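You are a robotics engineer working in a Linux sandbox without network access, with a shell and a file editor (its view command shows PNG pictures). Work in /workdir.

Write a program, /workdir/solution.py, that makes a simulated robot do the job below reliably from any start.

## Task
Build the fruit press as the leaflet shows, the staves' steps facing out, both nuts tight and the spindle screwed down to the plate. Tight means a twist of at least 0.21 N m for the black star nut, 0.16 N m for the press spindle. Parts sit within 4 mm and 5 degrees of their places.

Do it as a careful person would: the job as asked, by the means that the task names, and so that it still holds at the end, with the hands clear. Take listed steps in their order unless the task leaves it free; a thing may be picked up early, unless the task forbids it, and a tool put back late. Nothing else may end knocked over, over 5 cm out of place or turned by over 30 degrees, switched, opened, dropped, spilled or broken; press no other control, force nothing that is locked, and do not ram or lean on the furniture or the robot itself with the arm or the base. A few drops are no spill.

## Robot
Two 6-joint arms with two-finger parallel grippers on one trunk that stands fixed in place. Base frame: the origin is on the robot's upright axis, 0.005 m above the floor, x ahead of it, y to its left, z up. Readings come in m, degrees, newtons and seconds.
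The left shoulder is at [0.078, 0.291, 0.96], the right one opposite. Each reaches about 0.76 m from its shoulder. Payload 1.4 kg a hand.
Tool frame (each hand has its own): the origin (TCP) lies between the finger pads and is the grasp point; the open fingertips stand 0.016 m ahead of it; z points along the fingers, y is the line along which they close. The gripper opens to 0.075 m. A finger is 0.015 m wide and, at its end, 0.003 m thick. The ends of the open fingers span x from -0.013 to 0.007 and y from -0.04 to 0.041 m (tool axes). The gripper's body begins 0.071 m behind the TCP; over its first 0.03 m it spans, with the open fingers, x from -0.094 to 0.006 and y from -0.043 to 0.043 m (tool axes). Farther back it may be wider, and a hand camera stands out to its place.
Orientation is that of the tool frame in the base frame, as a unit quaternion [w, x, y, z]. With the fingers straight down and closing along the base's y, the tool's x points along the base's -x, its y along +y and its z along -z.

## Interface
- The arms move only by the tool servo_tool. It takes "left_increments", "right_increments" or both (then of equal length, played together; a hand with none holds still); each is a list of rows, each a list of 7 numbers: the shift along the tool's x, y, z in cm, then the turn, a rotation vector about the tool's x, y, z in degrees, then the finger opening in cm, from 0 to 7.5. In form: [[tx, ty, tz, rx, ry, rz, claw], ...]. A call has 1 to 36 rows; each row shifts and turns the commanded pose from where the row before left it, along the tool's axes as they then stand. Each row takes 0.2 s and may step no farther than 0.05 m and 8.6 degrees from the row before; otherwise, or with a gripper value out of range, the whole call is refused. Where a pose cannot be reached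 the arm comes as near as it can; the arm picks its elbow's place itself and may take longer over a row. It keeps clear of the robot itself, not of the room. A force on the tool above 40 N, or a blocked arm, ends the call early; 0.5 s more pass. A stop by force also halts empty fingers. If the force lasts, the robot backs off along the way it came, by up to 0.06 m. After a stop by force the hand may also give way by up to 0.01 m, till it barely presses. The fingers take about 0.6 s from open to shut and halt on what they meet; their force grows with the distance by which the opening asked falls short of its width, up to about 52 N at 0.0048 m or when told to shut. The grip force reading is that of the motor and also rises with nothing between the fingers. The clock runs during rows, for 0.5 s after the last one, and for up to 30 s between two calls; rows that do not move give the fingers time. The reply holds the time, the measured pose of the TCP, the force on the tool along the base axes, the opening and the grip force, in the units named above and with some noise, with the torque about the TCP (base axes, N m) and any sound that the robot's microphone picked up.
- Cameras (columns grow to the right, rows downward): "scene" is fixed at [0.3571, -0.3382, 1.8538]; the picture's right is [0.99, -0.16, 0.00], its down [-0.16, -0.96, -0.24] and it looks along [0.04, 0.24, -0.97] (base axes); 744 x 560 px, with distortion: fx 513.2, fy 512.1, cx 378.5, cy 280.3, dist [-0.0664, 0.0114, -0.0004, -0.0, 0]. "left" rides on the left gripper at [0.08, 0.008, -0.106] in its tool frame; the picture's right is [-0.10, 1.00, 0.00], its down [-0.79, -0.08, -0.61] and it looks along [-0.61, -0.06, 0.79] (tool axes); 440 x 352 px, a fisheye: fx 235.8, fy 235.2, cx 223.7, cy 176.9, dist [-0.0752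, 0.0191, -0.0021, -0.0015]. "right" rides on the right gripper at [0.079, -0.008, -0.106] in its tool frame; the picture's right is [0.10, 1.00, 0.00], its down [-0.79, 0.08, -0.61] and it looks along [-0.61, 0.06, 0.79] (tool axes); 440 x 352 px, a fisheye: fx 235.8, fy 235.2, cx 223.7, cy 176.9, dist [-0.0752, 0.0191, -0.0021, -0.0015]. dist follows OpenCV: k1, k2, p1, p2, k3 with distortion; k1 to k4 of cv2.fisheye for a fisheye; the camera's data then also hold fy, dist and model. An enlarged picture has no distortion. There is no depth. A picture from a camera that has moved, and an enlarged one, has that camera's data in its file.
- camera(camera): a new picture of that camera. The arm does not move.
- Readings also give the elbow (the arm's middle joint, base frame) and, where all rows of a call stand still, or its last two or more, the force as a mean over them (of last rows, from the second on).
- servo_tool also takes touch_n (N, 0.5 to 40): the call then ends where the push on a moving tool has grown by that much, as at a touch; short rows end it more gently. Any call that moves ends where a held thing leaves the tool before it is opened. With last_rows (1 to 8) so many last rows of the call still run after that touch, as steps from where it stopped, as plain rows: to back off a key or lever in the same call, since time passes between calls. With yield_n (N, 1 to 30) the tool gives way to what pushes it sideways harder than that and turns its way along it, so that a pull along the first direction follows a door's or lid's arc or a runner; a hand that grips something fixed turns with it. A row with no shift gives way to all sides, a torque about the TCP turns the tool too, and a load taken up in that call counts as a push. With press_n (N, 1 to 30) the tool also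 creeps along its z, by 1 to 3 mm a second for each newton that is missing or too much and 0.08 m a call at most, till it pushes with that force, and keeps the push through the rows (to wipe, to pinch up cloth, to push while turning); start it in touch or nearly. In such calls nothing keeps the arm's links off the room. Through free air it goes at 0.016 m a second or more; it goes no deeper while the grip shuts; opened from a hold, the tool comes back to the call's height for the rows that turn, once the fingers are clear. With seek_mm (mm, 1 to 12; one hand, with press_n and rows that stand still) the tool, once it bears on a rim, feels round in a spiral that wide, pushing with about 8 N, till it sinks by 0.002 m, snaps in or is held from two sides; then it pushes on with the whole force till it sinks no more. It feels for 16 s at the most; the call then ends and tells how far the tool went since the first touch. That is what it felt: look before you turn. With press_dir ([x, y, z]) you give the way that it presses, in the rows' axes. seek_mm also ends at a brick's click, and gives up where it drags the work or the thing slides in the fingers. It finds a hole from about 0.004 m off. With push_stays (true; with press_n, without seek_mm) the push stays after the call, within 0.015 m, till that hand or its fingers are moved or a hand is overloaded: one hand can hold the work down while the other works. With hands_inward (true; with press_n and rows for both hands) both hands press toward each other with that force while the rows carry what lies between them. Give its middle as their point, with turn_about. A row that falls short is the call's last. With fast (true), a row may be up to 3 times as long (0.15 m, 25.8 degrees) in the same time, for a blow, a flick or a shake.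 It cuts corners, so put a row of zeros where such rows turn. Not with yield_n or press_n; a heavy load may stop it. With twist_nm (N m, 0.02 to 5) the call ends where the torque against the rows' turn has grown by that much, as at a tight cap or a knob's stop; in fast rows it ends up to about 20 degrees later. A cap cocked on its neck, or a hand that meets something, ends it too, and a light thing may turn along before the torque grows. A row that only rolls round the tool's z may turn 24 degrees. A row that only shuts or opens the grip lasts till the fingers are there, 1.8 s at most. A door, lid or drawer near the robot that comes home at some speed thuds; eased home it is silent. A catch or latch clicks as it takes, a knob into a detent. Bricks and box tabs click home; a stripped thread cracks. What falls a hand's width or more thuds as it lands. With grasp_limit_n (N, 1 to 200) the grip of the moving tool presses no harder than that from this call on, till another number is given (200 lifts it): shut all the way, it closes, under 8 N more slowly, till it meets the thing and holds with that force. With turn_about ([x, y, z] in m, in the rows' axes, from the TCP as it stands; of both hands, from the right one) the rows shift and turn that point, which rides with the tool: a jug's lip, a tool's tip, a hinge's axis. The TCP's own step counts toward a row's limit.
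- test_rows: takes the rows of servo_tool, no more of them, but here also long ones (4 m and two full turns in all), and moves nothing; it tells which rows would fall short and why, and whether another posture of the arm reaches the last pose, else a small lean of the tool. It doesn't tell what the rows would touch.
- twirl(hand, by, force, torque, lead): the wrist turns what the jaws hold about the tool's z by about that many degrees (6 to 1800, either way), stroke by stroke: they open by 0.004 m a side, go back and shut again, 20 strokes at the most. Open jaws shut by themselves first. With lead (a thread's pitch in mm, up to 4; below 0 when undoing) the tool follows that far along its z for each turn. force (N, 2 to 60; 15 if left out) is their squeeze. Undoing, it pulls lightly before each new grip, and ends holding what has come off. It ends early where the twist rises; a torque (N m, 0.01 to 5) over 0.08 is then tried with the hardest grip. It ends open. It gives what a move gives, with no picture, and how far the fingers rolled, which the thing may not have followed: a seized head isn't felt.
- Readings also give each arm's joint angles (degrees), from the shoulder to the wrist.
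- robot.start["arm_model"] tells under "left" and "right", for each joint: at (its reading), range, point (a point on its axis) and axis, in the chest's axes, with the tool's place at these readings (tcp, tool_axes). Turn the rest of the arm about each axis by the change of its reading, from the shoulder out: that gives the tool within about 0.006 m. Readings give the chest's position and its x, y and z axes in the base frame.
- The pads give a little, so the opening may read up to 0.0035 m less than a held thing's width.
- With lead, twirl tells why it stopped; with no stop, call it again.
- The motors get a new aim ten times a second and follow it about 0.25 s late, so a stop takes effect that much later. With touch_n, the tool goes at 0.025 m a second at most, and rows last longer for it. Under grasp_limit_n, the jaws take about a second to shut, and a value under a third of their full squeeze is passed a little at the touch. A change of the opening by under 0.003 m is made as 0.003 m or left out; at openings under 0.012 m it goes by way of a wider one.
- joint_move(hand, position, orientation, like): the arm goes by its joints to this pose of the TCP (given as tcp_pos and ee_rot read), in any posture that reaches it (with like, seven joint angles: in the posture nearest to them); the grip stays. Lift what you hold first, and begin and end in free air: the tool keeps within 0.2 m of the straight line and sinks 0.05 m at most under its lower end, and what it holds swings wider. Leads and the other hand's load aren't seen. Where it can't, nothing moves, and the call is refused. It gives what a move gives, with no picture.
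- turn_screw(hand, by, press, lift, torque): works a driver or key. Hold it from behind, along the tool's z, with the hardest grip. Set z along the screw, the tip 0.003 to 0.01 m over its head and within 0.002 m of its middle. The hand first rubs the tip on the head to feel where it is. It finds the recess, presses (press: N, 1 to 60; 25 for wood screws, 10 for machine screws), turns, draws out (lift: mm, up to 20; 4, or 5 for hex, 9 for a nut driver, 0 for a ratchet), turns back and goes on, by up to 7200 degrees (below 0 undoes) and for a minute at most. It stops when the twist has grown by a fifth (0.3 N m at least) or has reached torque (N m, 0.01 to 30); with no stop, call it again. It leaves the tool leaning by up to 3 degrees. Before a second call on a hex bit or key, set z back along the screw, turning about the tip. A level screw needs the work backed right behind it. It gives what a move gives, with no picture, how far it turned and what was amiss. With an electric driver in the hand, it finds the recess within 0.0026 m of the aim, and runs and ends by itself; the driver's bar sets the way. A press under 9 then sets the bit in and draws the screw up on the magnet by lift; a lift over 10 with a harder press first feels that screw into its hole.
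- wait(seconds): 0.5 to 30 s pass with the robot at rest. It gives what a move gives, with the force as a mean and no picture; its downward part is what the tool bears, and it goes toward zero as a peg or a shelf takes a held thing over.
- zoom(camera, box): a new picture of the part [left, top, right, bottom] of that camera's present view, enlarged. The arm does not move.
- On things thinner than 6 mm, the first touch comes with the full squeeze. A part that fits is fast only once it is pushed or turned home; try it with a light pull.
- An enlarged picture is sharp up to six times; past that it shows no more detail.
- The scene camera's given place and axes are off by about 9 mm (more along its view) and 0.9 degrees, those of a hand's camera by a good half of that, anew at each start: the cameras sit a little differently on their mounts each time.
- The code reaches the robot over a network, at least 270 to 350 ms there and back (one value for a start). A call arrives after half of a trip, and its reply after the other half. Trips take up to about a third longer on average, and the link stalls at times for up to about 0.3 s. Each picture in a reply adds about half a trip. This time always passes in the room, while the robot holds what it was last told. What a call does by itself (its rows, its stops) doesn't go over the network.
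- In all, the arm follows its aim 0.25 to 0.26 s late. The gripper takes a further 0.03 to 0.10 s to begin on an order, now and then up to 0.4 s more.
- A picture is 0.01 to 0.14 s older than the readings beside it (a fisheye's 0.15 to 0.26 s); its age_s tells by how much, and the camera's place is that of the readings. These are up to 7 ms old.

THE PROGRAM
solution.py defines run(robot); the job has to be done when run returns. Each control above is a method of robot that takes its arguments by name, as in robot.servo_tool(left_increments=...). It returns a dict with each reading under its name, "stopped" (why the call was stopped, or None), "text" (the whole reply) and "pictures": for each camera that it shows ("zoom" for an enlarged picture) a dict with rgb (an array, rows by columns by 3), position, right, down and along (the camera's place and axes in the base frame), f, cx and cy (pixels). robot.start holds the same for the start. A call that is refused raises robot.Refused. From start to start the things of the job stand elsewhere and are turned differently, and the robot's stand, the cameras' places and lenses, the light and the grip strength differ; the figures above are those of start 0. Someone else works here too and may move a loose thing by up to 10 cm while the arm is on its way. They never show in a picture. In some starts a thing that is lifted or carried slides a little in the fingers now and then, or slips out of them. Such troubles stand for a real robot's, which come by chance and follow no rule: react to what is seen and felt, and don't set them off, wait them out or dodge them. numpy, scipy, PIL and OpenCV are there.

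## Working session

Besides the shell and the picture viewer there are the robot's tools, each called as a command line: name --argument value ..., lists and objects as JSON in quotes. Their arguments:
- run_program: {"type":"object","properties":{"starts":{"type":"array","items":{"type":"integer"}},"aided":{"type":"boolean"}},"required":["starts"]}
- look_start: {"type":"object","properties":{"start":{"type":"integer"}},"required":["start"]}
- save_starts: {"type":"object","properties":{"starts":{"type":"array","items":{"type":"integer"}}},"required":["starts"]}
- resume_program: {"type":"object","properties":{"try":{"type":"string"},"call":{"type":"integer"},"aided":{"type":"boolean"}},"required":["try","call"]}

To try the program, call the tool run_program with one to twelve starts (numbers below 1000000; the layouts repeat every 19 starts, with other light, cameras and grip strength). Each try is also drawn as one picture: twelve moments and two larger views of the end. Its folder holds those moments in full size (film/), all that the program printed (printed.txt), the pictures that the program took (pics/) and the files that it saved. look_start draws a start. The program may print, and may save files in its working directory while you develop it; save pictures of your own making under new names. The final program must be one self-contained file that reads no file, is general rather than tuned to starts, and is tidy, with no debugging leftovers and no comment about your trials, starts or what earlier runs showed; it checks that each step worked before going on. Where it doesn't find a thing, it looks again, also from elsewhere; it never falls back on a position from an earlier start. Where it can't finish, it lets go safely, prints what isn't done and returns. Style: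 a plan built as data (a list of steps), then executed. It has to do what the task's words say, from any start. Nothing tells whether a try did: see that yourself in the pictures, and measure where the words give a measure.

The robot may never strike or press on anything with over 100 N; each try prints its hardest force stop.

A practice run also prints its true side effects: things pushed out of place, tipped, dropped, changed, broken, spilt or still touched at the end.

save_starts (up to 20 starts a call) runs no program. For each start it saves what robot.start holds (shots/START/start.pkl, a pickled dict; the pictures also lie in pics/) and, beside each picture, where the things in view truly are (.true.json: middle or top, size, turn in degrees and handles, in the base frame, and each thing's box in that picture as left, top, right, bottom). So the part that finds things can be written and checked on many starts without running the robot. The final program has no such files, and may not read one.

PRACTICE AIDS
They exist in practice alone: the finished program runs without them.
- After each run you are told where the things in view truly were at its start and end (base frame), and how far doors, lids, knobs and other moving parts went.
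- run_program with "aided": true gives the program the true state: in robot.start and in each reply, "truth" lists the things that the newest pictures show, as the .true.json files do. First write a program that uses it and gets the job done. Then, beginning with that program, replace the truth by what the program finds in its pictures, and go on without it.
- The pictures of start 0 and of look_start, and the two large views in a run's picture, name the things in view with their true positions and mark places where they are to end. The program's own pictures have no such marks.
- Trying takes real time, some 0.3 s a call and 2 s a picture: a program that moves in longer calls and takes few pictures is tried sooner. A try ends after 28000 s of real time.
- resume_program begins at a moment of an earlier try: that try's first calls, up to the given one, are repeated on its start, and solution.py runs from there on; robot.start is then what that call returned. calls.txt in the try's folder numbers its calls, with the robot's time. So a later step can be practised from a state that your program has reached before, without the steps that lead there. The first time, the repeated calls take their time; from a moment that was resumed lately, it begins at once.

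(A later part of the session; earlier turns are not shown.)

run_program --starts '[57,21,25,44,63,26,7,64,31,50,53,54]' --aided true

```text
start 57: the program ran to its end; ended at 3734 s after 2162 calls; force stops 0; side effects: none; picture: runs/034_start57/film.png
truly, at the start (base frame, m): fruit press base middle [0.715, -0.073, 0.846], turned -84.0 degrees; white juice cup middle [0.56, -0.322, 0.759], turned 168.0 degrees; oak stave middle [0.558, 0.329, 0.79], turned 146.0 degrees; oak stave middle [0.544, 0.054, 0.79], turned 12.0 degrees; oak stave middle [0.485, 0.04, 0.79], turned -130.0 degrees; oak stave middle [0.476, 0.17, 0.79], turned 155.0 degrees; oak stave middle [0.689, 0.319, 0.79], turned -41.0 degrees; oak stave middle [0.647, 0.164, 0.79], turned 101.0 degrees; oak stave middle [0.558, 0.003, 0.79], turned -81.0 degrees; oak stave middle [0.472, 0.219, 0.79], turned 161.0 degrees; wide black hoop middle [0.749, 0.185, 0.75], turned -90.0 degrees; narrow steel hoop middle [0.819, -0.343, 0.75], turned -81.0 degrees; oak pressing plate middle [0.663, -0.319, 0.79], turned 98.0 degrees; red crossbar middle [0.747, -0.517, 0.753], turned 177.0 degrees; black star nut middle [0.535, -0.193, 0.75], turned -113.0 degrees; black star nut middle [0.528, -0.122, 0.75], turned 11.0 degrees
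truly, at the end (base frame, m): fruit press base middle [0.625, -0.095, 0.846], turned -82.0 degrees; white juice cup middle [0.539, -0.106, 0.775], turned -166.0 degrees; oak stave middle [0.664, -0.148, 0.852], turned -172.0 degrees; oak stave middle [0.647, -0.032, 0.852], turned 8.0 degrees; oak stave middle [0.62, -0.137, 0.852], turned 143.0 degrees; oak stave middle [0.597, -0.099, 0.852], turned 98.0 degrees; oak stave middle [0.69, -0.044, 0.852], turned -37.0 degrees; oak stave middle [0.608, -0.056, 0.852], turned 54.0 degrees; oak stave middle [0.713, -0.082, 0.852], turned -82.0 degrees; oak stave middle [0.702, -0.125, 0.852], turned -126.0 degrees; wide black hoop middle [0.654, -0.089, 0.828], turned 9.0 degrees; narrow steel hoop middle [0.655, -0.091, 0.885], turned 8.0 degrees; oak pressing plate middle [0.655, -0.09, 0.868], turned 106.0 degrees; red crossbar middle [0.656, -0.091, 0.933], turned 98.0 degrees; black star nut middle [0.64, 0.011, 0.946], turned -102.0 degrees; black star nut middle [0.67, -0.191, 0.946], turned -24.0 degrees

start 21: the program ran to its end; ended at 3554 s after 1947 calls; force stops 0; side effects: none; picture: runs/034_start21/film.png
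truly, at the start (base frame, m): fruit press base middle [0.65, -0.04, 0.852], turned -89.0 degrees; white juice cup middle [0.468, -0.136, 0.766], turned -88.0 degrees; oak stave middle [0.791, 0.314, 0.796], turned -55.0 degrees; oak stave middle [0.52, 0.405, 0.796], turned 66.0 degrees; oak stave middle [0.399, 0.148, 0.796], turned 97.0 degrees; oak stave middle [0.394, 0.238, 0.796], turned 7.0 degrees; oak stave middle [0.559, 0.233, 0.796], turned 85.0 degrees; oak stave middle [0.385, 0.349, 0.796], turned 143.0 degrees; oak stave middle [0.46, 0.083, 0.796], turned -157.0 degrees; oak stave middle [0.618, 0.128, 0.796], turned -17.0 degrees; wide black hoop middle [0.652, 0.253, 0.757], turned -84.0 degrees; narrow steel hoop middle [0.752, -0.293, 0.757], turned -83.0 degrees; oak pressing plate middle [0.595, -0.265, 0.797], turned -111.0 degrees; red crossbar middle [0.46, -0.307, 0.76], turned -87.0 degrees; black star nut middle [0.422, 0.03, 0.757], turned 136.0 degrees; black star nut middle [0.456, -0.024, 0.757], turned 20.0 degrees
truly, at the end (base frame, m): fruit press base middle [0.614, -0.043, 0.852], turned -89.0 degrees; white juice cup middle [0.529, -0.043, 0.782], turned -144.0 degrees; oak stave middle [0.703, -0.041, 0.858], turned -88.0 degrees; oak stave middle [0.586, -0.043, 0.858], turned 91.0 degrees; oak stave middle [0.686, -0.084, 0.858], turned -135.0 degrees; oak stave middle [0.685, -0.001, 0.858], turned -44.0 degrees; oak stave middle [0.603, -0.002, 0.858], turned 46.0 degrees; oak stave middle [0.604, -0.084, 0.858], turned 136.0 degrees; oak stave middle [0.645, -0.101, 0.858], turned -180.0 degrees; oak stave middle [0.644, 0.016, 0.858], turned 1.0 degrees; wide black hoop middle [0.645, -0.044, 0.835], turned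 -179.0 degrees; narrow steel hoop middle [0.643, -0.043, 0.892], turned 1.0 degrees; oak pressing plate middle [0.644, -0.042, 0.875], turned -53.0 degrees; red crossbar middle [0.645, -0.043, 0.94], turned -90.0 degrees; black star nut middle [0.646, -0.144, 0.953], turned 117.0 degrees; black star nut middle [0.643, 0.06, 0.953], turned -28.0 degrees

start 25: the program ran to its end; ended at 2013 s after 1207 calls; force stops 0; side effects: none; picture: runs/034_start25/film.png
truly, at the start (base frame, m): fruit press base middle [0.623, -0.401, 0.85], turned -85.0 degrees; white juice cup middle [0.461, -0.493, 0.763], turned -90.0 degrees; oak stave middle [0.402, -0.239, 0.794], turned -45.0 degrees; oak stave middle [0.446, -0.359, 0.794], turned -81.0 degrees; oak stave middle [0.446, 0.037, 0.794], turned 83.0 degrees; oak stave middle [0.418, -0.401, 0.794], turned 94.0 degrees; oak stave middle [0.762, -0.2, 0.794], turned 111.0 degrees; oak stave middle [0.782, -0.397, 0.794], turned -175.0 degrees; oak stave middle [0.448, -0.288, 0.794], turned 146.0 degrees; oak stave middle [0.494, 0.038, 0.794], turned 26.0 degrees; wide black hoop middle [0.658, -0.036, 0.754], turned -72.0 degrees; narrow steel hoop middle [0.738, -0.779, 0.754], turned 60.0 degrees; oak pressing plate middle [0.558, -0.616, 0.794], turned -171.0 degrees; red crossbar middle [0.452, -0.671, 0.757], turned -81.0 degrees; black star nut middle [0.685, -0.198, 0.754], turned -110.0 degrees; black star nut middle [0.396, -0.163, 0.754], turned -153.0 degrees
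truly, at the end (base frame, m): fruit press base middle [0.569, -0.512, 0.85], turned -68.0 degrees; white juice cup middle [0.49, -0.543, 0.779], turned 4.0 degrees; oak stave middle [0.65, -0.478, 0.856], turned -67.0 degrees; oak stave middle [0.62, -0.447, 0.856], turned -23.0 degrees; oak stave middle [0.543, -0.478, 0.856], turned 67.0 degrees; oak stave middle [0.65, -0.524, 0.856], turned -113.0 degrees; oak stave middle [0.619, -0.555, 0.856], turned -158.0 degrees; oak stave middle [0.574, -0.554, 0.856], turned 157.0 degrees; oak stave middle [0.542, -0.523, 0.856], turned 112.0 degrees; oak stave middle [0.575, -0.446, 0.856], turned 22.0 degrees; wide black hoop middle [0.597, -0.5, 0.832], turned 22.0 degrees; narrow steel hoop middle [0.636, -0.696, 0.754], turned 72.0 degrees; oak pressing plate middle [0.487, -0.188, 0.818], turned 28.0 degrees; red crossbar middle [0.452, -0.671, 0.757], turned -81.0 degrees; black star nut middle [0.685, -0.198, 0.754], turned -110.0 degrees; black star nut middle [0.396, -0.163, 0.754], turned -153.0 degrees

start 44: the program ran to its end; ended at 1178 s after 702 calls; force stops 0; side effects: none; picture: runs/034_start44/film.png
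truly, at the start (base frame, m): fruit press base middle [0.668, -0.347, 0.852], turned -85.0 degrees; white juice cup middle [0.506, -0.439, 0.766], turned -90.0 degrees; oak stave middle [0.447, -0.184, 0.796], turned -45.0 degrees; oak stave middle [0.492, -0.305, 0.796], turned -81.0 degrees; oak stave middle [0.491, 0.091, 0.796], turned 83.0 degrees; oak stave middle [0.464, -0.347, 0.796], turned 94.0 degrees; oak stave middle [0.807, -0.146, 0.796], turned 111.0 degrees; oak stave middle [0.828, -0.342, 0.796], turned -175.0 degrees; oak stave middle [0.493, -0.234, 0.796], turned 146.0 degrees; oak stave middle [0.54, 0.092, 0.796], turned 26.0 degrees; wide black hoop middle [0.703, 0.018, 0.757], turned -72.0 degrees; narrow steel hoop middle [0.783, -0.724, 0.757], turned 60.0 degrees; oak pressing plate middle [0.603, -0.562, 0.797], turned -171.0 degrees; red crossbar middle [0.497, -0.616, 0.76], turned -81.0 degrees; black star nut middle [0.731, -0.144, 0.757], turned -110.0 degrees; black star nut middle [0.441, -0.108, 0.757], turned -153.0 degrees
truly, at the end (base frame, m): fruit press base middle [0.668, -0.347, 0.852], turned -85.0 degrees; white juice cup middle [0.584, -0.355, 0.782], turned -145.0 degrees; oak stave middle [0.743, -0.382, 0.858], turned -131.0 degrees; oak stave middle [0.736, -0.3, 0.858], turned -41.0 degrees; oak stave middle [0.756, -0.339, 0.858], turned -86.0 degrees; oak stave middle [0.661, -0.389, 0.858], turned 139.0 degrees; oak stave middle [0.751, -0.077, 0.755], turned -42.0 degrees; oak stave middle [0.828, -0.342, 0.796], turned -175.0 degrees; oak stave middle [0.704, -0.402, 0.858], turned -175.0 degrees; oak stave middle [0.654, -0.307, 0.858], turned 50.0 degrees; wide black hoop middle [0.703, 0.019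, 0.757], turned -72.0 degrees; narrow steel hoop middle [0.783, -0.724, 0.757], turned 60.0 degrees; oak pressing plate middle [0.508, 0.208, 0.797], turned 31.0 degrees; red crossbar middle [0.497, -0.616, 0.76], turned -81.0 degrees; black star nut middle [0.731, -0.144, 0.757], turned -110.0 degrees; black star nut middle [0.441, -0.108, 0.757], turned -153.0 degrees

start 63: the program ran to its end; ended at 2886 s after 1585 calls; force stops 0; side effects: none; picture: runs/034_start63/film.png
truly, at the start (base frame, m): fruit press base middle [0.483, -0.41, 0.849], turned -130.0 degrees; white juice cup middle [0.303, -0.36, 0.763], turned -135.0 degrees; oak stave middle [0.441, -0.139, 0.793], turned -90.0 degrees; oak stave middle [0.388, -0.255, 0.793], turned -126.0 degrees; oak stave middle [0.668, 0.025, 0.793], turned 38.0 degrees; oak stave middle [0.338, -0.265, 0.793], turned 49.0 degrees; oak stave middle [0.724, -0.366, 0.793], turned 66.0 degrees; oak stave middle [0.599, -0.519, 0.793], turned 140.0 degrees; oak stave middle [0.439, -0.206, 0.793], turned 101.0 degrees; oak stave middle [0.702, -0.009, 0.793], turned -19.0 degrees; wide black hoop middle [0.766, -0.176, 0.754], turned -117.0 degrees; narrow steel hoop middle [0.298, -0.758, 0.754], turned 15.0 degrees; oak pressing plate middle [0.285, -0.516, 0.794], turned 144.0 degrees; red crossbar middle [0.171, -0.48, 0.757], turned -126.0 degrees; black star nut middle [0.671, -0.31, 0.754], turned -155.0 degrees; black star nut middle [0.491, -0.081, 0.754], turned 162.0 degrees
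truly, at the end (base frame, m): fruit press base middle [0.483, -0.41, 0.849], turned -130.0 degrees; white juice cup middle [0.418, -0.354, 0.779], turned 112.0 degrees; oak stave middle [0.448, -0.434, 0.855], turned 95.0 degrees; oak stave middle [0.565, -0.425, 0.855], turned -85.0 degrees; oak stave middle [0.502, -0.371, 0.855], turned 5.0 degrees; oak stave middle [0.462, -0.392, 0.855], turned 50.0 degrees; oak stave middle [0.551, -0.467, 0.855], turned -130.0 degrees; oak stave middle [0.512, -0.487, 0.855], turned -175.0 degrees; oak stave middle [0.469, -0.475, 0.855], turned 140.0 degrees; oak stave middle [0.544, -0.385, 0.855], turned -41.0 degrees; wide black hoop middle [0.506, -0.429, 0.832], turned 140.0 degrees; narrow steel hoop middle [0.506, -0.43, 0.889], turned -40.0 degrees; oak pressing plate middle [0.507, -0.429, 0.872], turned 103.0 degrees; red crossbar middle [0.507, -0.429, 0.937], turned 50.0 degrees; black star nut middle [0.572, -0.351, 0.95], turned -158.0 degrees; black star nut middle [0.44, -0.507, 0.95], turned 114.0 degrees

start 26: the program ran to its end; ended at 1818 s after 999 calls; force stops 0; side effects: none; picture: runs/034_start26/film.png
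truly, at the start (base frame, m): fruit press base middle [0.557, -0.081, 0.834], turned -128.0 degrees; white juice cup middle [0.383, -0.03, 0.748], turned 42.0 degrees; oak stave middle [0.675, 0.328, 0.778], turned -42.0 degrees; oak stave middle [0.744, 0.278, 0.778], turned -22.0 degrees; oak stave middle [0.418, 0.087, 0.778], turned -146.0 degrees; oak stave middle [0.833, 0.246, 0.778], turned -6.0 degrees; oak stave middle [0.677, 0.06, 0.75], turned 60.0 degrees; oak stave middle [0.792, -0.027, 0.778], turned -38.0 degrees; oak stave middle [0.498, 0.186, 0.778], turned 42.0 degrees; oak stave middle [0.477, 0.132, 0.778], turned -76.0 degrees; wide black hoop middle [0.75, 0.093, 0.739], turned -128.0 degrees; narrow steel hoop middle [0.501, -0.377, 0.739], turned -125.0 degrees; oak pressing plate middle [0.387, -0.267, 0.779], turned -113.0 degrees; red crossbar middle [0.174, -0.247, 0.742], turned -141.0 degrees; black star nut middle [0.469, 0.06, 0.739], turned -45.0 degrees; black star nut middle [0.434, 0.015, 0.739], turned -113.0 degrees
truly, at the end (base frame, m): fruit press base middle [0.557, -0.081, 0.834], turned -128.0 degrees; white juice cup middle [0.49, -0.027, 0.764], turned -38.0 degrees; oak stave middle [0.617, -0.054, 0.84], turned -38.0 degrees; oak stave middle [0.574, -0.041, 0.84], turned 6.0 degrees; oak stave middle [0.544, -0.145, 0.84], turned 142.0 degrees; oak stave middle [0.833, 0.246, 0.778], turned -6.0 degrees; oak stave middle [0.523, -0.106, 0.84], turned 97.0 degrees; oak stave middle [0.792, -0.027, 0.778], turned -38.0 degrees; oak stave middle [0.535, -0.063, 0.84], turned 52.0 degrees; oak stave middle [0.639, -0.093, 0.84], turned -83.0 degrees; wide black hoop middle [0.75, 0.093, 0.739], turned -128.0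 degrees; narrow steel hoop middle [0.501, -0.377, 0.739], turned -125.0 degrees; oak pressing plate middle [0.361, -0.46, 0.779], turned -72.0 degrees; red crossbar middle [0.174, -0.247, 0.742], turned -141.0 degrees; black star nut middle [0.469, 0.06, 0.739], turned -45.0 degrees; black star nut middle [0.434, 0.015, 0.739], turned -113.0 degrees

start 7: the program ran to its end; ended at 4229 s after 2249 calls; force stops 0; side effects: none; picture: runs/034_start7/film.png
truly, at the start (base frame, m): fruit press base middle [0.565, -0.151, 0.848], turned -128.0 degrees; white juice cup middle [0.392, -0.1, 0.761], turned 42.0 degrees; oak stave middle [0.683, 0.257, 0.792], turned -42.0 degrees; oak stave middle [0.752, 0.207, 0.792], turned -22.0 degrees; oak stave middle [0.427, 0.017, 0.792], turned -146.0 degrees; oak stave middle [0.842, 0.176, 0.792], turned -6.0 degrees; oak stave middle [0.685, -0.01, 0.764], turned 60.0 degrees; oak stave middle [0.8, -0.097, 0.792], turned -38.0 degrees; oak stave middle [0.506, 0.116, 0.792], turned 42.0 degrees; oak stave middle [0.486, 0.062, 0.792], turned -76.0 degrees; wide black hoop middle [0.759, 0.022, 0.752], turned -128.0 degrees; narrow steel hoop middle [0.51, -0.447, 0.752], turned -125.0 degrees; oak pressing plate middle [0.395, -0.337, 0.792], turned -113.0 degrees; red crossbar middle [0.183, -0.317, 0.755], turned -141.0 degrees; black star nut middle [0.478, -0.01, 0.752], turned -45.0 degrees; black star nut middle [0.443, -0.055, 0.752], turned -113.0 degrees
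truly, at the end (base frame, m): fruit press base middle [0.473, -0.159, 0.848], turned -117.0 degrees; white juice cup middle [0.398, -0.12, 0.777], turned -20.0 degrees; oak stave middle [0.526, -0.12, 0.854], turned -26.0 degrees; oak stave middle [0.482, -0.117, 0.854], turned 18.0 degrees; oak stave middle [0.445, -0.191, 0.854], turned 109.0 degrees; oak stave middle [0.552, -0.198, 0.854], turned -116.0 degrees; oak stave middle [0.518, -0.228, 0.854], turned -162.0 degrees; oak stave middle [0.556, -0.154, 0.854], turned -72.0 degrees; oak stave middle [0.448, -0.146, 0.854], turned 63.0 degrees; oak stave middle [0.474, -0.224, 0.854], turned 153.0 degrees; wide black hoop middle [0.5, -0.171, 0.83], turned 153.0 degrees; narrow steel hoop middle [0.5, -0.174, 0.887], turned 153.0 degrees; oak pressing plate middle [0.499, -0.174, 0.87], turned -121.0 degrees; red crossbar middle [0.501, -0.172, 0.935], turned 63.0 degrees; black star nut middle [0.454, -0.264, 0.948], turned -91.0 degrees; black star nut middle [0.545, -0.081, 0.948], turned 149.0 degrees

start 64: the program ran to its end; ended at 3358 s after 1868 calls; force stops 0; side effects: none; picture: runs/034_start64/film.png
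truly, at the start (base frame, m): fruit press base middle [0.586, 0.051, 0.837], turned -83.0 degrees; white juice cup middle [0.427, -0.036, 0.75], turned 87.0 degrees; oak stave middle [0.38, 0.423, 0.781], turned 3.0 degrees; oak stave middle [0.464, 0.437, 0.781], turned 23.0 degrees; oak stave middle [0.369, 0.072, 0.781], turned -101.0 degrees; oak stave middle [0.55, 0.478, 0.781], turned 39.0 degrees; oak stave middle [0.571, 0.235, 0.753], turned 105.0 degrees; oak stave middle [0.714, 0.255, 0.781], turned 7.0 degrees; oak stave middle [0.355, 0.198, 0.781], turned 87.0 degrees; oak stave middle [0.379, 0.145, 0.781], turned -31.0 degrees; wide black hoop middle [0.6, 0.311, 0.741], turned -83.0 degrees; narrow steel hoop middle [0.756, -0.197, 0.741], turned -80.0 degrees; oak pressing plate middle [0.597, -0.201, 0.781], turned -68.0 degrees; red crossbar middle [0.433, -0.337, 0.744], turned -96.0 degrees; black star nut middle [0.424, 0.089, 0.741], turned 0.0 degrees; black star nut middle [0.431, 0.032, 0.741], turned -68.0 degrees
truly, at the end (base frame, m): fruit press base middle [0.586, 0.051, 0.837], turned -83.0 degrees; white juice cup middle [0.502, 0.04, 0.766], turned 22.0 degrees; oak stave middle [0.623, -0.003, 0.843], turned -172.0 degrees; oak stave middle [0.558, 0.048, 0.843], turned 96.0 degrees; oak stave middle [0.662, 0.018, 0.843], turned -129.0 degrees; oak stave middle [0.609, 0.112, 0.843], turned 7.0 degrees; oak stave middle [0.652, 0.1, 0.843], turned -38.0 degrees; oak stave middle [0.58, 0.009, 0.843], turned 142.0 degrees; oak stave middle [0.57, 0.091, 0.843], turned 52.0 degrees; oak stave middle [0.674, 0.062, 0.843], turned -83.0 degrees; wide black hoop middle [0.615, 0.054, 0.819], turned -173.0 degrees; narrow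 steel hoop middle [0.616, 0.056, 0.876], turned -173.0 degrees; oak pressing plate middle [0.615, 0.057, 0.859], turned -73.0 degrees; red crossbar middle [0.615, 0.054, 0.924], turned -83.0 degrees; black star nut middle [0.628, -0.047, 0.937], turned -22.0 degrees; black star nut middle [0.603, 0.156, 0.937], turned -104.0 degrees

start 31: the program ran to its end; ended at 3106 s after 1753 calls; force stops 0; side effects: none; picture: runs/034_start31/film.png
truly, at the start (base frame, m): fruit press base middle [0.478, -0.41, 0.848], turned -127.0 degrees; white juice cup middle [0.272, -0.376, 0.762], turned -123.0 degrees; oak stave middle [0.592, -0.256, 0.792], turned 136.0 degrees; oak stave middle [0.644, -0.171, 0.792], turned 5.0 degrees; oak stave middle [0.433, -0.224, 0.792], turned -140.0 degrees; oak stave middle [0.324, -0.305, 0.792], turned 176.0 degrees; oak stave middle [0.68, -0.444, 0.792], turned -121.0 degrees; oak stave middle [0.399, -0.141, 0.792], turned 146.0 degrees; oak stave middle [0.549, 0.024, 0.792], turned -97.0 degrees; oak stave middle [0.367, -0.166, 0.792], turned -44.0 degrees; wide black hoop middle [0.834, -0.268, 0.753], turned -93.0 degrees; narrow steel hoop middle [0.344, -0.662, 0.753], turned 69.0 degrees; oak pressing plate middle [0.257, -0.499, 0.793], turned -123.0 degrees; red crossbar middle [0.141, -0.491, 0.756], turned -133.0 degrees; black star nut middle [0.354, -0.218, 0.753], turned 153.0 degrees; black star nut middle [0.469, -0.071, 0.753], turned 106.0 degrees
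truly, at the end (base frame, m): fruit press base middle [0.478, -0.41, 0.848], turned -127.0 degrees; white juice cup middle [0.41, -0.359, 0.778], turned 128.0 degrees; oak stave middle [0.548, -0.463, 0.854], turned -127.0 degrees; oak stave middle [0.495, -0.37, 0.854], turned 7.0 degrees; oak stave middle [0.443, -0.436, 0.854], turned 98.0 degrees; oak stave middle [0.466, -0.475, 0.854], turned 143.0 degrees; oak stave middle [0.538, -0.382, 0.854], turned -39.0 degrees; oak stave middle [0.51, -0.486, 0.854], turned -172.0 degrees; oak stave middle [0.56, -0.421, 0.854], turned -83.0 degrees; oak stave middle [0.455, -0.393, 0.854], turned 53.0 degrees; wide black hoop middle [0.501, -0.427, 0.831], turned 143.0 degrees; narrow steel hoop middle [0.502, -0.43, 0.888], turned 142.0 degrees; oak pressing plate middle [0.501, -0.428, 0.871], turned -158.0 degrees; red crossbar middle [0.501, -0.429, 0.936], turned -127.0 degrees; black star nut middle [0.44, -0.51, 0.949], turned 74.0 degrees; black star nut middle [0.564, -0.347, 0.949], turned 45.0 degrees

start 50: the program ran to its end; ended at 2950 s after 1704 calls; force stops 0; side effects: none; picture: runs/034_start50/film.png
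truly, at the start (base frame, m): fruit press base middle [0.484, -0.481, 0.851], turned -127.0 degrees; white juice cup middle [0.278, -0.446, 0.764], turned -123.0 degrees; oak stave middle [0.598, -0.327, 0.795], turned 136.0 degrees; oak stave middle [0.65, -0.242, 0.795], turned 5.0 degrees; oak stave middle [0.439, -0.295, 0.795], turned -140.0 degrees; oak stave middle [0.331, -0.376, 0.795], turned 176.0 degrees; oak stave middle [0.686, -0.514, 0.795], turned -121.0 degrees; oak stave middle [0.405, -0.211, 0.795], turned 146.0 degrees; oak stave middle [0.555, -0.046, 0.795], turned -97.0 degrees; oak stave middle [0.373, -0.236, 0.795], turned -44.0 degrees; wide black hoop middle [0.84, -0.338, 0.755], turned -93.0 degrees; narrow steel hoop middle [0.35, -0.732, 0.755], turned 69.0 degrees; oak pressing plate middle [0.263, -0.569, 0.795], turned -123.0 degrees; red crossbar middle [0.147, -0.561, 0.758], turned -133.0 degrees; black star nut middle [0.36, -0.288, 0.755], turned 153.0 degrees; black star nut middle [0.475, -0.141, 0.755], turned 106.0 degrees
truly, at the end (base frame, m): fruit press base middle [0.484, -0.481, 0.851], turned -127.0 degrees; white juice cup middle [0.415, -0.428, 0.78], turned 137.0 degrees; oak stave middle [0.516, -0.556, 0.857], turned -172.0 degrees; oak stave middle [0.501, -0.441, 0.857], turned 8.0 degrees; oak stave middle [0.451, -0.507, 0.857], turned 98.0 degrees; oak stave middle [0.462, -0.464, 0.857], turned 53.0 degrees; oak stave middle [0.554, -0.534, 0.857], turned -127.0 degrees; oak stave middle [0.566, -0.491, 0.857], turned -83.0 degrees; oak stave middle [0.473, -0.545, 0.857], turned 143.0 degrees; oak stave middle [0.544, -0.453, 0.857], turned -37.0 degrees; wide black hoop middle [0.507, -0.499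, 0.833], turned -37.0 degrees; narrow steel hoop middle [0.508, -0.498, 0.89], turned 142.0 degrees; oak pressing plate middle [0.508, -0.499, 0.873], turned 165.0 degrees; red crossbar middle [0.508, -0.5, 0.938], turned -128.0 degrees; black star nut middle [0.57, -0.418, 0.951], turned 164.0 degrees; black star nut middle [0.446, -0.58, 0.951], turned 17.0 degrees

start 53: the program ran to its end; ended at 3100 s after 1862 calls; force stops 1, the hardest at 40 N; side effects: berry hoop high is still touched; picture: runs/034_start53/film.png
truly, at the start (base frame, m): fruit press base middle [0.678, -0.088, 0.846], turned -79.0 degrees; white juice cup middle [0.503, -0.191, 0.759], turned -165.0 degrees; oak stave middle [0.427, 0.194, 0.79], turned -49.0 degrees; oak stave middle [0.458, 0.071, 0.79], turned 8.0 degrees; oak stave middle [0.536, 0.343, 0.79], turned 96.0 degrees; oak stave middle [0.497, -0.1, 0.79], turned -148.0 degrees; oak stave middle [0.437, 0.337, 0.79], turned 158.0 degrees; oak stave middle [0.61, 0.092, 0.79], turned 137.0 degrees; oak stave middle [0.499, 0.029, 0.79], turned 32.0 degrees; oak stave middle [0.43, 0.113, 0.79], turned -92.0 degrees; wide black hoop middle [0.722, 0.19, 0.75], turned -82.0 degrees; narrow steel hoop middle [0.755, -0.332, 0.75], turned 15.0 degrees; oak pressing plate middle [0.587, -0.299, 0.79], turned -85.0 degrees; red crossbar middle [0.5, -0.424, 0.753], turned -93.0 degrees; black star nut middle [0.504, -0.03, 0.75], turned -13.0 degrees; black star nut middle [0.43, 0.009, 0.75], turned 166.0 degrees
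truly, at the end (base frame, m): fruit press base middle [0.65, 0.003, 0.846], turned -75.0 degrees; white juice cup middle [0.566, -0.02, 0.775], turned -157.0 degrees; oak stave middle [0.732, 0.024, 0.852], turned -75.0 degrees; oak stave middle [0.629, 0.04, 0.852], turned 60.0 degrees; oak stave middle [0.665, 0.067, 0.852], turned 15.0 degrees; oak stave middle [0.693, -0.044, 0.852], turned -165.0 degrees; oak stave middle [0.623, -0.004, 0.852], turned 104.0 degrees; oak stave middle [0.649, -0.04, 0.852], turned 149.0 degrees; oak stave middle [0.708, 0.059, 0.852], turned -30.0 degrees; oak stave middle [0.727, -0.018, 0.852], turned -120.0 degrees; wide black hoop middle [0.68, 0.011, 0.828], turned 14.0 degrees; narrow steel hoop middle [0.671, 0.013, 0.902], turned 15.0 degrees; oak pressing plate middle [0.679, 0.012, 0.868], turned 50.0 degrees; red crossbar middle [0.679, 0.011, 0.933], turned -76.0 degrees; black star nut middle [0.654, 0.109, 0.948], turned 172.0 degrees; black star nut middle [0.705, -0.089, 0.946], turned 107.0 degrees

start 54: the program ran to its end; ended at 2820 s after 1736 calls; force stops 0; side effects: none; picture: runs/034_start54/film.png
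truly, at the start (base frame, m): fruit press base middle [0.657, -0.192, 0.85], turned -100.0 degrees; white juice cup middle [0.428, -0.231, 0.764], turned -137.0 degrees; oak stave middle [0.682, 0.039, 0.794], turned -118.0 degrees; oak stave middle [0.561, 0.291, 0.794], turned 86.0 degrees; oak stave middle [0.503, -0.098, 0.794], turned -109.0 degrees; oak stave middle [0.464, 0.142, 0.794], turned -79.0 degrees; oak stave middle [0.64, 0.179, 0.794], turned 130.0 degrees; oak stave middle [0.467, 0.22, 0.794], turned -171.0 degrees; oak stave middle [0.662, 0.234, 0.794], turned -130.0 degrees; oak stave middle [0.431, 0.019, 0.794], turned -118.0 degrees; wide black hoop middle [0.771, 0.176, 0.755], turned -97.0 degrees; narrow steel hoop middle [0.687, -0.484, 0.755], turned 121.0 degrees; oak pressing plate middle [0.518, -0.377, 0.795], turned -96.0 degrees; red crossbar middle [0.416, -0.408, 0.758], turned 82.0 degrees; black star nut middle [0.505, -0.034, 0.755], turned 104.0 degrees; black star nut middle [0.419, -0.059, 0.755], turned 93.0 degrees
truly, at the end (base frame, m): fruit press base middle [0.657, -0.192, 0.85], turned -100.0 degrees; white juice cup middle [0.574, -0.176, 0.78], turned -165.0 degrees; oak stave middle [0.72, -0.246, 0.856], turned -146.0 degrees; oak stave middle [0.63, -0.187, 0.856], turned 80.0 degrees; oak stave middle [0.744, -0.208, 0.856], turned -100.0 degrees; oak stave middle [0.735, -0.165, 0.856], turned -55.0 degrees; oak stave middle [0.654, -0.149, 0.856], turned 35.0 degrees; oak stave middle [0.698, -0.14, 0.856], turned -10.0 degrees; oak stave middle [0.677, -0.255, 0.856], turned 170.0 degrees; oak stave middle [0.639, -0.231, 0.856], turned 125.0 degrees; wide black hoop middle [0.688, -0.198, 0.833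], turned 170.0 degrees; narrow steel hoop middle [0.685, -0.197, 0.89], turned 170.0 degrees; oak pressing plate middle [0.686, -0.199, 0.873], turned -92.0 degrees; red crossbar middle [0.686, -0.196, 0.938], turned 80.0 degrees; black star nut middle [0.669, -0.298, 0.951], turned 90.0 degrees; black star nut middle [0.705, -0.097, 0.958], turned 95.0 degrees
```

```bash
cd /workdir; ./tr 034 200 16
```

```text
== 21 real 5763 cpu 212 MB 426
[1947 3548] The press is built.
== 25 real 2723 cpu 282 MB 346
[322 568] suspect stave 0.037 266.35 [0.55 0.6 0. ]
   1x[351 612] searched [ 0.45 -0.36 0.78] 2 []
[1070 1761] TROUBLE the steel hoop on the staves steps the steel hoop is not where it was expected insert:283, fetch:163, take:150, free_part:97, rake_near:81, drag_near:65, drag:56, see:53]
   1x[1124 1832] searched [ 0.64 -0.72 0.78] 2 []
[1179 1987] TROUBLE the steel hoop on the staves steps no hand can bring the steel hoop to its place insert:283, fetch:163, take:150, free_part:101]
[1194 1996] TROUBLE the steel hoop on the staves steps no hand can bring the steel hoop to its place insert:283, fetch:163, take:150, free_part:101]
[1207 1996] TROUBLE the steel hoop on the staves steps no hand can bring the steel hoop to its place insert:283, fetch:163, take:150, free_part:101]
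[1207 1996] Not done: the steel hoop on the staves steps; the plate in the basket; the crossbar on the posts; the first nut on its thread; the first nut tight; the second nut on its thread; the second
== 26 real 5013 cpu 2961 MB 349
[569 963] TROUBLE stave 7 the plate is not where it was expected insert_stave:293, insert:283, fetch:163, take:150, free_part:97, rake_near:80, take:156, put_down:121, see:53]
   1x[598 996] searched [ 0.35 -0.39 0.77] 2 []
[625 1072] TROUBLE stave 7 the plate is not where it was expected insert_stave:293, insert:283, fetch:163, take:150, free_part:97, rake_near:80, take:156, put_down:121, see:53]
   1x[654 1105] searched [ 0.35 -0.39 0.77] 2 []
[678 1177] TROUBLE stave 7 the plate is not where it was expected insert_stave:293, insert:283, fetch:163, take:150, free_part:97, rake_near:80, take:156, put_down:121, see:53]
   1x[707 1210] searched [ 0.35 -0.39 0.77] 2 []
[731 1282] TROUBLE stave 7 the plate is not where it was expected insert_stave:293, insert:283, fetch:163, take:150, free_part:97, rake_near:80, take:156, put_down:121, see:53]
   1x[760 1314] searched [ 0.34 -0.39 0.77] 2 []
[784 1386] TROUBLE stave 7 the plate is not where it was expected insert_stave:293, insert:283, fetch:163, take:150, free_part:97, rake_near:80, take:156, put_down:121, see:53]
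   1x[813 1420] searched [ 0.35 -0.39 0.77] 2 []
[837 1492] TROUBLE stave 7 the plate is not where it was expected insert_stave:293, insert:283, fetch:163, take:150, free_part:97, rake_near:80, take:156, put_down:121, see:53]
   1x[866 1524] searched [ 0.35 -0.39 0.77] 2 []
[890 1596] TROUBLE stave 7 the plate is not where it was expected insert_stave:293, insert:283, fetch:163, take:150, free_part:97, rake_near:80, take:156, put_down:121, see:53]
   1x[919 1629] searched [ 0.34 -0.39 0.77] 2 []
[944 1703] TROUBLE stave 7 the plate is not where it was expected insert_stave:293, insert:283, fetch:163, take:150, free_part:97, rake_near:80, take:156, put_down:121, see:53]
   1x[973 1736] searched [ 0.34 -0.39 0.77] 2 []
== 31 real 5003 cpu 164 MB 370
[1753 3101] The press is built.
== 44 real 1736 cpu 228 MB 312
[577 952] TROUBLE stave 7 the stave is not where it was expected insert_stave:293, insert:283, fetch:163, take:150, free_part:97, rake_near:81, drag_near:65, drag:56, see:53]
   1x[618 1024] searched [ 0.75 -0.08 0.79] 2 []
[686 1157] TROUBLE stave 7 no hand can bring the stave to its place insert_stave:293, insert:283, fetch:163, take:150, free_part:101]
[695 1166] TROUBLE stave 7 no hand can bring the stave to its place insert_stave:293, insert:283, fetch:163, take:150, free_part:101]
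[702 1166] TROUBLE stave 7 no hand can bring the stave to its place insert_stave:293, insert:283, fetch:163, take:150, free_part:101]
[702 1166] Not done: stave 7; stave 8 in its pocket, step outward; the black hoop round the staves feet; the steel hoop on the staves steps; the plate in the basket; the crossbar on the posts; the fir
== 50 real 4757 cpu 153 MB 331
[1704 2946] The press is built.
== 53 real 4999 cpu 169 MB 404
[302 493] suspect nut 0.635 122.95 [-6.6 -3.33 0. ]
[1456 2324] !! servo_tool stopped in row 5 (right hand): the force on the tool passed its limit at 40 N (the readings are from after the stop) [stops so far: 1, the hardest at 40 N, stopped in row 5 (
[1457 2325] !! joint_move None [stops so far: 1, the hardest at 40 N]
[1457 2325] TROUBLE the first nut tight stopped in row 5 (right hand): the force on the tool passed its limit at 40 N (the readings are from after the stop) tighten:97, stroke:38, follow:171, send:153
[1458 2326] !! servo_tool None [stops so far: 1, the hardest at 40 N]
[1459 2328] !! servo_tool None [stops so far: 1, the hardest at 40 N]
[1460 2330] !! joint_move None [stops so far: 1, the hardest at 40 N]
[1461 2337] !! servo_tool None [stops so far: 1, the hardest at 40 N]
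[1462 2338] !! joint_move None [stops so far: 1, the hardest at 40 N]
[1463 2344] !! servo_tool None [stops so far: 1, the hardest at 40 N]
[1464 2345] !! joint_move None [stops so far: 1, the hardest at 40 N]
[1475 2353] !! servo_tool None [stops so far: 1, the hardest at 40 N]
[1476 2360] !! servo_tool None [stops so far: 1, the hardest at 40 N]
[1477 2361] !! joint_move None [stops so far: 1, the hardest at 40 N]
[1478 2367] !! servo_tool None [stops so far: 1, the hardest at 40 N]
[1479 2368] !! joint_move None [stops so far: 1, the hardest at 40 N]
== 54 real 4114 cpu 176 MB 315
[853 1377] TROUBLE the black hoop round the staves feet the black hoop is not where it was expected insert:283, fetch:163, take:150, free_part:97, drag_near:65, drag:56, see:53]
   1x[878 1418] searched [0.65 0.28 0.78] 2 []
[1569 2582] TROUBLE the second nut on its thread the nut has slid in the fingers start_thread:49, line_up:206]
[1670 2755] TROUBLE the second nut tight the right arm finds no free way tighten:85, come:181, move:58]
[1680 2770] TROUBLE the second nut tight the right arm finds no free way tighten:85, come:181, move:58]
[1688 2777] TROUBLE the second nut tight the right arm finds no free way tighten:85, come:181, move:58]
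[1696 2784] TROUBLE the second nut tight the right arm finds no free way tighten:85, come:181, move:58]
[1704 2791] TROUBLE the second nut tight the right arm finds no free way tighten:85, come:181, move:58]
[1712 2798] TROUBLE the second nut tight the right arm finds no free way tighten:85, come:181, move:58]
[1720 2806] TROUBLE the second nut tight the right arm finds no free way tighten:85, come:181, move:58]
[1728 2813] TROUBLE the second nut tight the right arm finds no free way tighten:85, come:181, move:58]
[1736 2820] TROUBLE the second nut tight the right arm finds no free way tighten:85, come:181, move:58]
[1736 2820] Not done: the second nut tight; the spindle in its thread; the spindle tight on the plate
== 57 real 6230 cpu 217 MB 353
[216 360] TROUBLE stave 1 the stave is the other way round insert_stave:291, pull_base:21, set_aside:136, pick_up:75, reach_for:37]
[276 478] TROUBLE stave 1 stopped in row 13 (right hand): the held thing left the tool insert_stave:291, pull_base:32, follow:171, send:153]
[1092 1757] suspect spindle holder 0.74 173.25 [-8.69 -0.74 0. ]
[2162 3731] The press is built.
== 63 real 4707 cpu 141 MB 346
[1585 2882] The press is built.
== 64 real 5393 cpu 166 MB 430
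[907 1429] suspect black hoop 0.369 171.75 [3.04 0.25 0. ]
[1868 3354] The press is built.
== 7 real 6505 cpu 420 MB 417
[718 1351] TROUBLE stave 6 the stave has slid in the fingers insert_stave:293, insert:283, fetch:163, take:156, put_down:115]
[992 1837] TROUBLE stave 8 the stave is not where it was expected insert_stave:293, insert:283, fetch:163, take:150, free_part:97, rake_near:81, drag_near:65, drag:56, see:53]
   1x[1037 1904] searched [0.7 0.25 0.78] 2 []
[1050 1937] TROUBLE stave 8 the fingers did not close properly on the stave insert_stave:293, insert:283, fetch:163, take:153, pick_up:76, take_hold:68]
[1065 1950] suspect stave 0.046 320.0 [0.04 0.09 0. ]
   1x[1088 1989] searched [0.7 0.26 0.78] 2 []
[1526 2731] TROUBLE the first nut on its thread the nut is not where it was expected start_thread:46, fetch:163, take:153, pick_up:75, reach_for:36, see:53]
   1x[1559 2773] searched [ 0.32 -0.68 0.78] 2 []
[2249 4224] The press is built.
```

```bash
cd /workdir && sed -i 's/grep -v "!!.\*left the tool"/grep -v "!!.*left the tool\\|None .*stops so far"/' tr; cat lg; echo; ./lg 034_start53 "nudge\|settle\|fit \|stops so far: 1, the hardest at 40 N'" 1425 1500 | cut -c1-220; ./tr 034 220 30 | sed -n '/== 53/,/== 54/p' | tail -n +4; grep "swing" runs/034_start53/log.txt
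```

```text
#!/bin/bash
# compact log: lg dir [extra exclusions] [from-pattern] [to-pattern]
grep -v "cand\|nudge${2:+\\|$2}" runs/$1/log.txt | sed -n "/${3:-.}/,/${4:-XXXX}/p" | sed 's/np.int64//g; s/np.float64//g; s/  */ /g; s/\[ /[/g; s/\(\.[0-9][0-9]\)[0-9]*/\1/g' | cut -c1-130 | awk '/\] fit /{f=$0; sub(/.*fit/,"",f); n++; next} {print $0 (n?" |" n "x" f:""); n=0}'

[1457 2325] TROUBLE the first nut tight stopped in row 5 (right hand): the force on the tool passed its limit at 40 N (the readings are from after the stop) tighten:97, stroke:38, follow:171, send:153]
[1617 2586] TROUBLE the second nut tight the nut is not where it should be tighten:113, look:198]
[1690 2748] TROUBLE the second nut tight the fingers did not close properly on the nut tighten:93]
[1789 2975] TROUBLE the second nut tight the nut is not where it should be tighten:113, look:198]
[1807 2997] suspect rack 0.429 570.45 [-4.65 1.23 0. ]
[1811 3010] suspect steel hoop 0.698 281.25 [-1.53 5.89 0. ]
[1832 3053] TROUBLE the second nut tight the right arm finds no free way insert:283, fetch:166, come:181, move:58]
[1835 3055] TROUBLE the steel hoop on the staves steps the right arm finds no free way free_hands:49, put_down:111, move:58]
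[1838 3060] TROUBLE the steel hoop on the staves steps the right arm finds no free way free_hands:49, put_down:111, move:58]
[1841 3065] TROUBLE the steel hoop on the staves steps the right arm finds no free way free_hands:49, put_down:111, move:58]
[1844 3070] TROUBLE the steel hoop on the staves steps the right arm finds no free way free_hands:49, put_down:111, move:58]
[1847 3075] TROUBLE the steel hoop on the staves steps the right arm finds no free way free_hands:49, put_down:111, move:58]
[1850 3080] TROUBLE the steel hoop on the staves steps the right arm finds no free way free_hands:49, put_down:111, move:58]
[1853 3085] TROUBLE the steel hoop on the staves steps the right arm finds no free way free_hands:49, put_down:111, move:58]
[1856 3090] TROUBLE the steel hoop on the staves steps the right arm finds no free way free_hands:49, put_down:111, move:58]
[1859 3094] TROUBLE the steel hoop on the staves steps the right arm finds no free way free_hands:49, put_down:111, move:58]
[1862 3099] Not done: the steel hoop on the staves steps; the second nut tight; the spindle in its thread; the spindle tight on the plate
== 54 real 4114 cpu 176 MB 315
[1131 1634]   swing 2.5 right 66.0 305.0 350.0
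[1474 2345]   swing 2.5 right 66.0 5.0 50.0
[1575 2482]   swing 1.876 left 84.0 205.0 295.0
[1634 2610]   swing 1.927 left 84.0 355.0 445.0
[1707 2771]   swing 2.142 left 84.0 355.0 445.0
```

View /workdir/runs/034_start53/film.png

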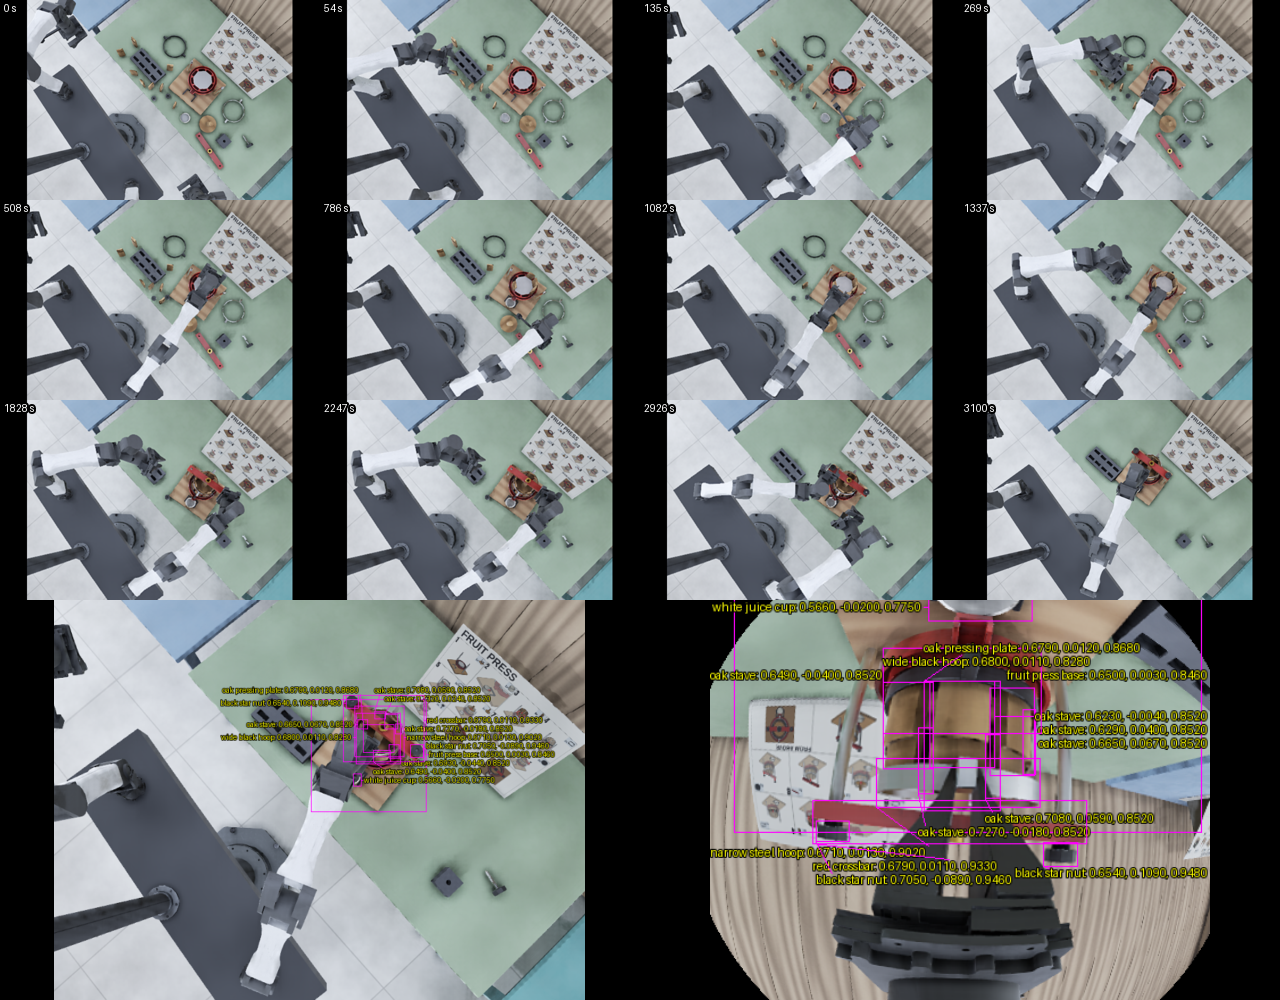

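```bash
cd /workdir && cat > lr <<'EOF'
#!/bin/bash
# lr dir from to [exclusions]
awk -v a=$2 -v b=$3 '{n=substr($1,2)+0} n>=a&&n<=b' runs/$1/log.txt | grep -v "cand\|nudge\|None .*stops so far${4:+\\|$4}" | sed 's/np.int64//g; s/np.float64//g; s/  */ /g; s/\[ /[/g; s/\(\.[0-9][0-9]\)[0-9]*/\1/g; s/^\[\([0-9]*\) [0-9]*\]/\1/' | cut -c1-150 | awk '/^[0-9]* fit /{f=$0; sub(/.*fit/,"",f); n++; next} {print $0 (n?" |" n "x" f:""); n=0}'
EOF
chmod +x lr; ./lr 034_start53 1430 1457 "settle"; ./lr 034_start53 1474 1500 "settle"; echo ...; ./lr 034_start53 1575 1700 "settle"
```

```text
1431 seen [0.03 0.02 0.95 0.04 -0.02 -55.54] 0.38 |1x 3 (0.72, 181) (0.72, 162)
1431 truth nut [-0.4 -0.3 -2. ] yaw -0.0 tilt 0.0 0 true z 197
1434 stroke 43 45.10 0.79 0.87 [-0.02 0.14 0.07] 26.8
1440 stroke 44 44.73 0.63 0.71 [-0.19 -0.15 -0.08] 27.2
1446 stroke 45 44.85 0.48 0.56 [-0.06 -0.13 -0.03] 26.8
1451 seen [0.03 0.04 0.35 0.01 -0.02 -55.85] 0.42 |1x 3 (0.73, 159) (0.72, 160)
1451 truth nut [-0.4 -0.3 -1.6] yaw 0.7 tilt 0.0 0 true z 196
1454 stroke 46 11.0 0.31 0.42 [0.02 -0.06 -0.05] 26.8
1455 stroke 46 11.0 0.27 0.38 [-0.01 -0.07 -0.04] 26.8
1456 !! servo_tool stopped in row 5 (right hand): the force on the tool passed its limit at 40 N (the readings are from after the stop); the commanded
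1457 Setback with the first nut tight: stopped in row 5 (right hand): the force on the tool passed its limit at 40 N (the readings are from after the 
1457 TROUBLE the first nut tight stopped in row 5 (right hand): the force on the tool passed its limit at 40 N (the readings are from after the stop);
1474 CHECKPOINT step14 real 3584 cpu 146 MB 357
1474 swing 2.5 right 66.0 5.0 50.0
1479 watch inf [((2.53), (8))] 0.48 0.28
1482 seen [0.09 0. 0.34 0.04 0.06 4.51] 0.38 |1x 3 (0.63, 198) (0.7, 193)
1482 truth nut [-0.6 -0.6 -1.6] yaw -12.2 tilt 0.1 0 true z 196
1486 stroke 0 11.0 0.29 0.29 [-0.17 -0.06 0.06] 28.4
1487 stroke 0 11.0 0.26 0.26 [0.04 -0.01 0.28] 28.4
1488 stroke 0 11.0 0.22 0.22 [-0.02 0.1 0.36] 28.4
1489 stroke 0 11.0 0.18 0.18 [-0.01 0.08 0.34] 28.8
1494 seen [0.08 0.01 0.5 0.05 0.01 10.99] 0.49 |3x 3 (0.6, 163) (0.72, 182)
1494 truth nut [-0.7 -0.6 -1.5] yaw 22.3 tilt 0.0 0 true z 196
1498 stroke 1 11.0 0.45 0.30 [-0.01 -0.12 0.02] 28.0
1499 stroke 1 11.0 0.42 0.26 [0.08 0.02 0.33] 26.8
1500 stroke 1 11.0 0.38 0.22 [0.14 -0.09 0.59] 26.8
...
1575 CHECKPOINT step16 real 3855 cpu 155 MB 357
1575 swing 1.87 left 84.0 205.0 295.0
1582 watch inf [((1.72), (21))] 0.38 -0.13
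1585 seen [0.12 0.02 7.68 0.08 -0.27 -9.97] 0.41 |1x 3 (0.76, 328) (0.7, 150)
1585 truth nut [0.1 -0.7 -2.3] yaw -0.7 tilt 0.3 0 true z 204
1590 stroke 0 55.30 7.49 7.49 [0.01 0.1 0.04] 27.2
1595 seen [-0.04 -0.01 7.67 0.02 0.01 -154.06] 0.41 |1x 3 (0.74, 323) (0.66, 88)
1595 truth nut [0. -0.8 -1.3] yaw 0.2 tilt 0.0 0 true z 203
1599 stroke 1 89.06 7.36 7.27 [0.06 0.02 0.08] 27.2
1605 stroke 2 90.25 7.04 6.95 [-0.02 0.01 -0.03] 27.2
1612 stroke 3 89.16 6.73 6.64 [-0.06 0.08 0.02] 27.2
1617 Setback with the second nut tight: the nut is not where it should be |3x 3 (0.5, 317) (0.19, 83)
1617 TROUBLE the second nut tight the nut is not where it should be ['run:83', 'tighten:113', 'look:198']
1634 CHECKPOINT step16 real 4051 cpu 159 MB 403 |1x 1 (0.75, 211)
1634 swing 1.92 left 84.0 355.0 445.0
1640 watch inf [((1.80), (19))] 0.38 0.40
1643 seen [0.05 0.03 6.66 -0.01 0. -1.89] 0.58 |1x 3 (0.76, 367) (0.69, 80)
1643 truth nut [-0. -0.8 -1.3] yaw -0.1 tilt 0.0 0 true z 202
1647 stroke 0 92.43 6.34 6.34 [-0.05 0.1 0.05] 27.2
1652 seen [0.01 -0.02 6.53 -0. 0.01 -4.44] 0.50 |1x 3 (0.69, 286) (0.66, 77)
1652 truth nut [-0.1 -0.7 -1.4] yaw 0.3 tilt 0.0 0 true z 202
1657 stroke 1 90.07 6.21 6.12 [0.16 0.02 0.05] 27.2
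1663 stroke 2 90.13 5.90 5.80 [0. 0.1 0.02] 27.2
1670 stroke 3 89.25 5.59 5.49 [0.05 0.01 0. ] 27.2
1675 seen [0.01 0.02 5.58 -0.02 0.02 -4.25] 0.50 |1x 3 (0.67, 263) (0.65, 76)
1675 truth nut [-0. -0.7 -1.4] yaw -0.5 tilt 0.0 0 true z 201
1678 stroke 4 89.85 5.27 5.22 [0.03 -0.07 -0.01] 27.2
1690 Setback with the second nut tight: the fingers did not close properly on the nut
1690 TROUBLE the second nut tight the fingers did not close properly on the nut ['run:83', 'tighten:93']
```

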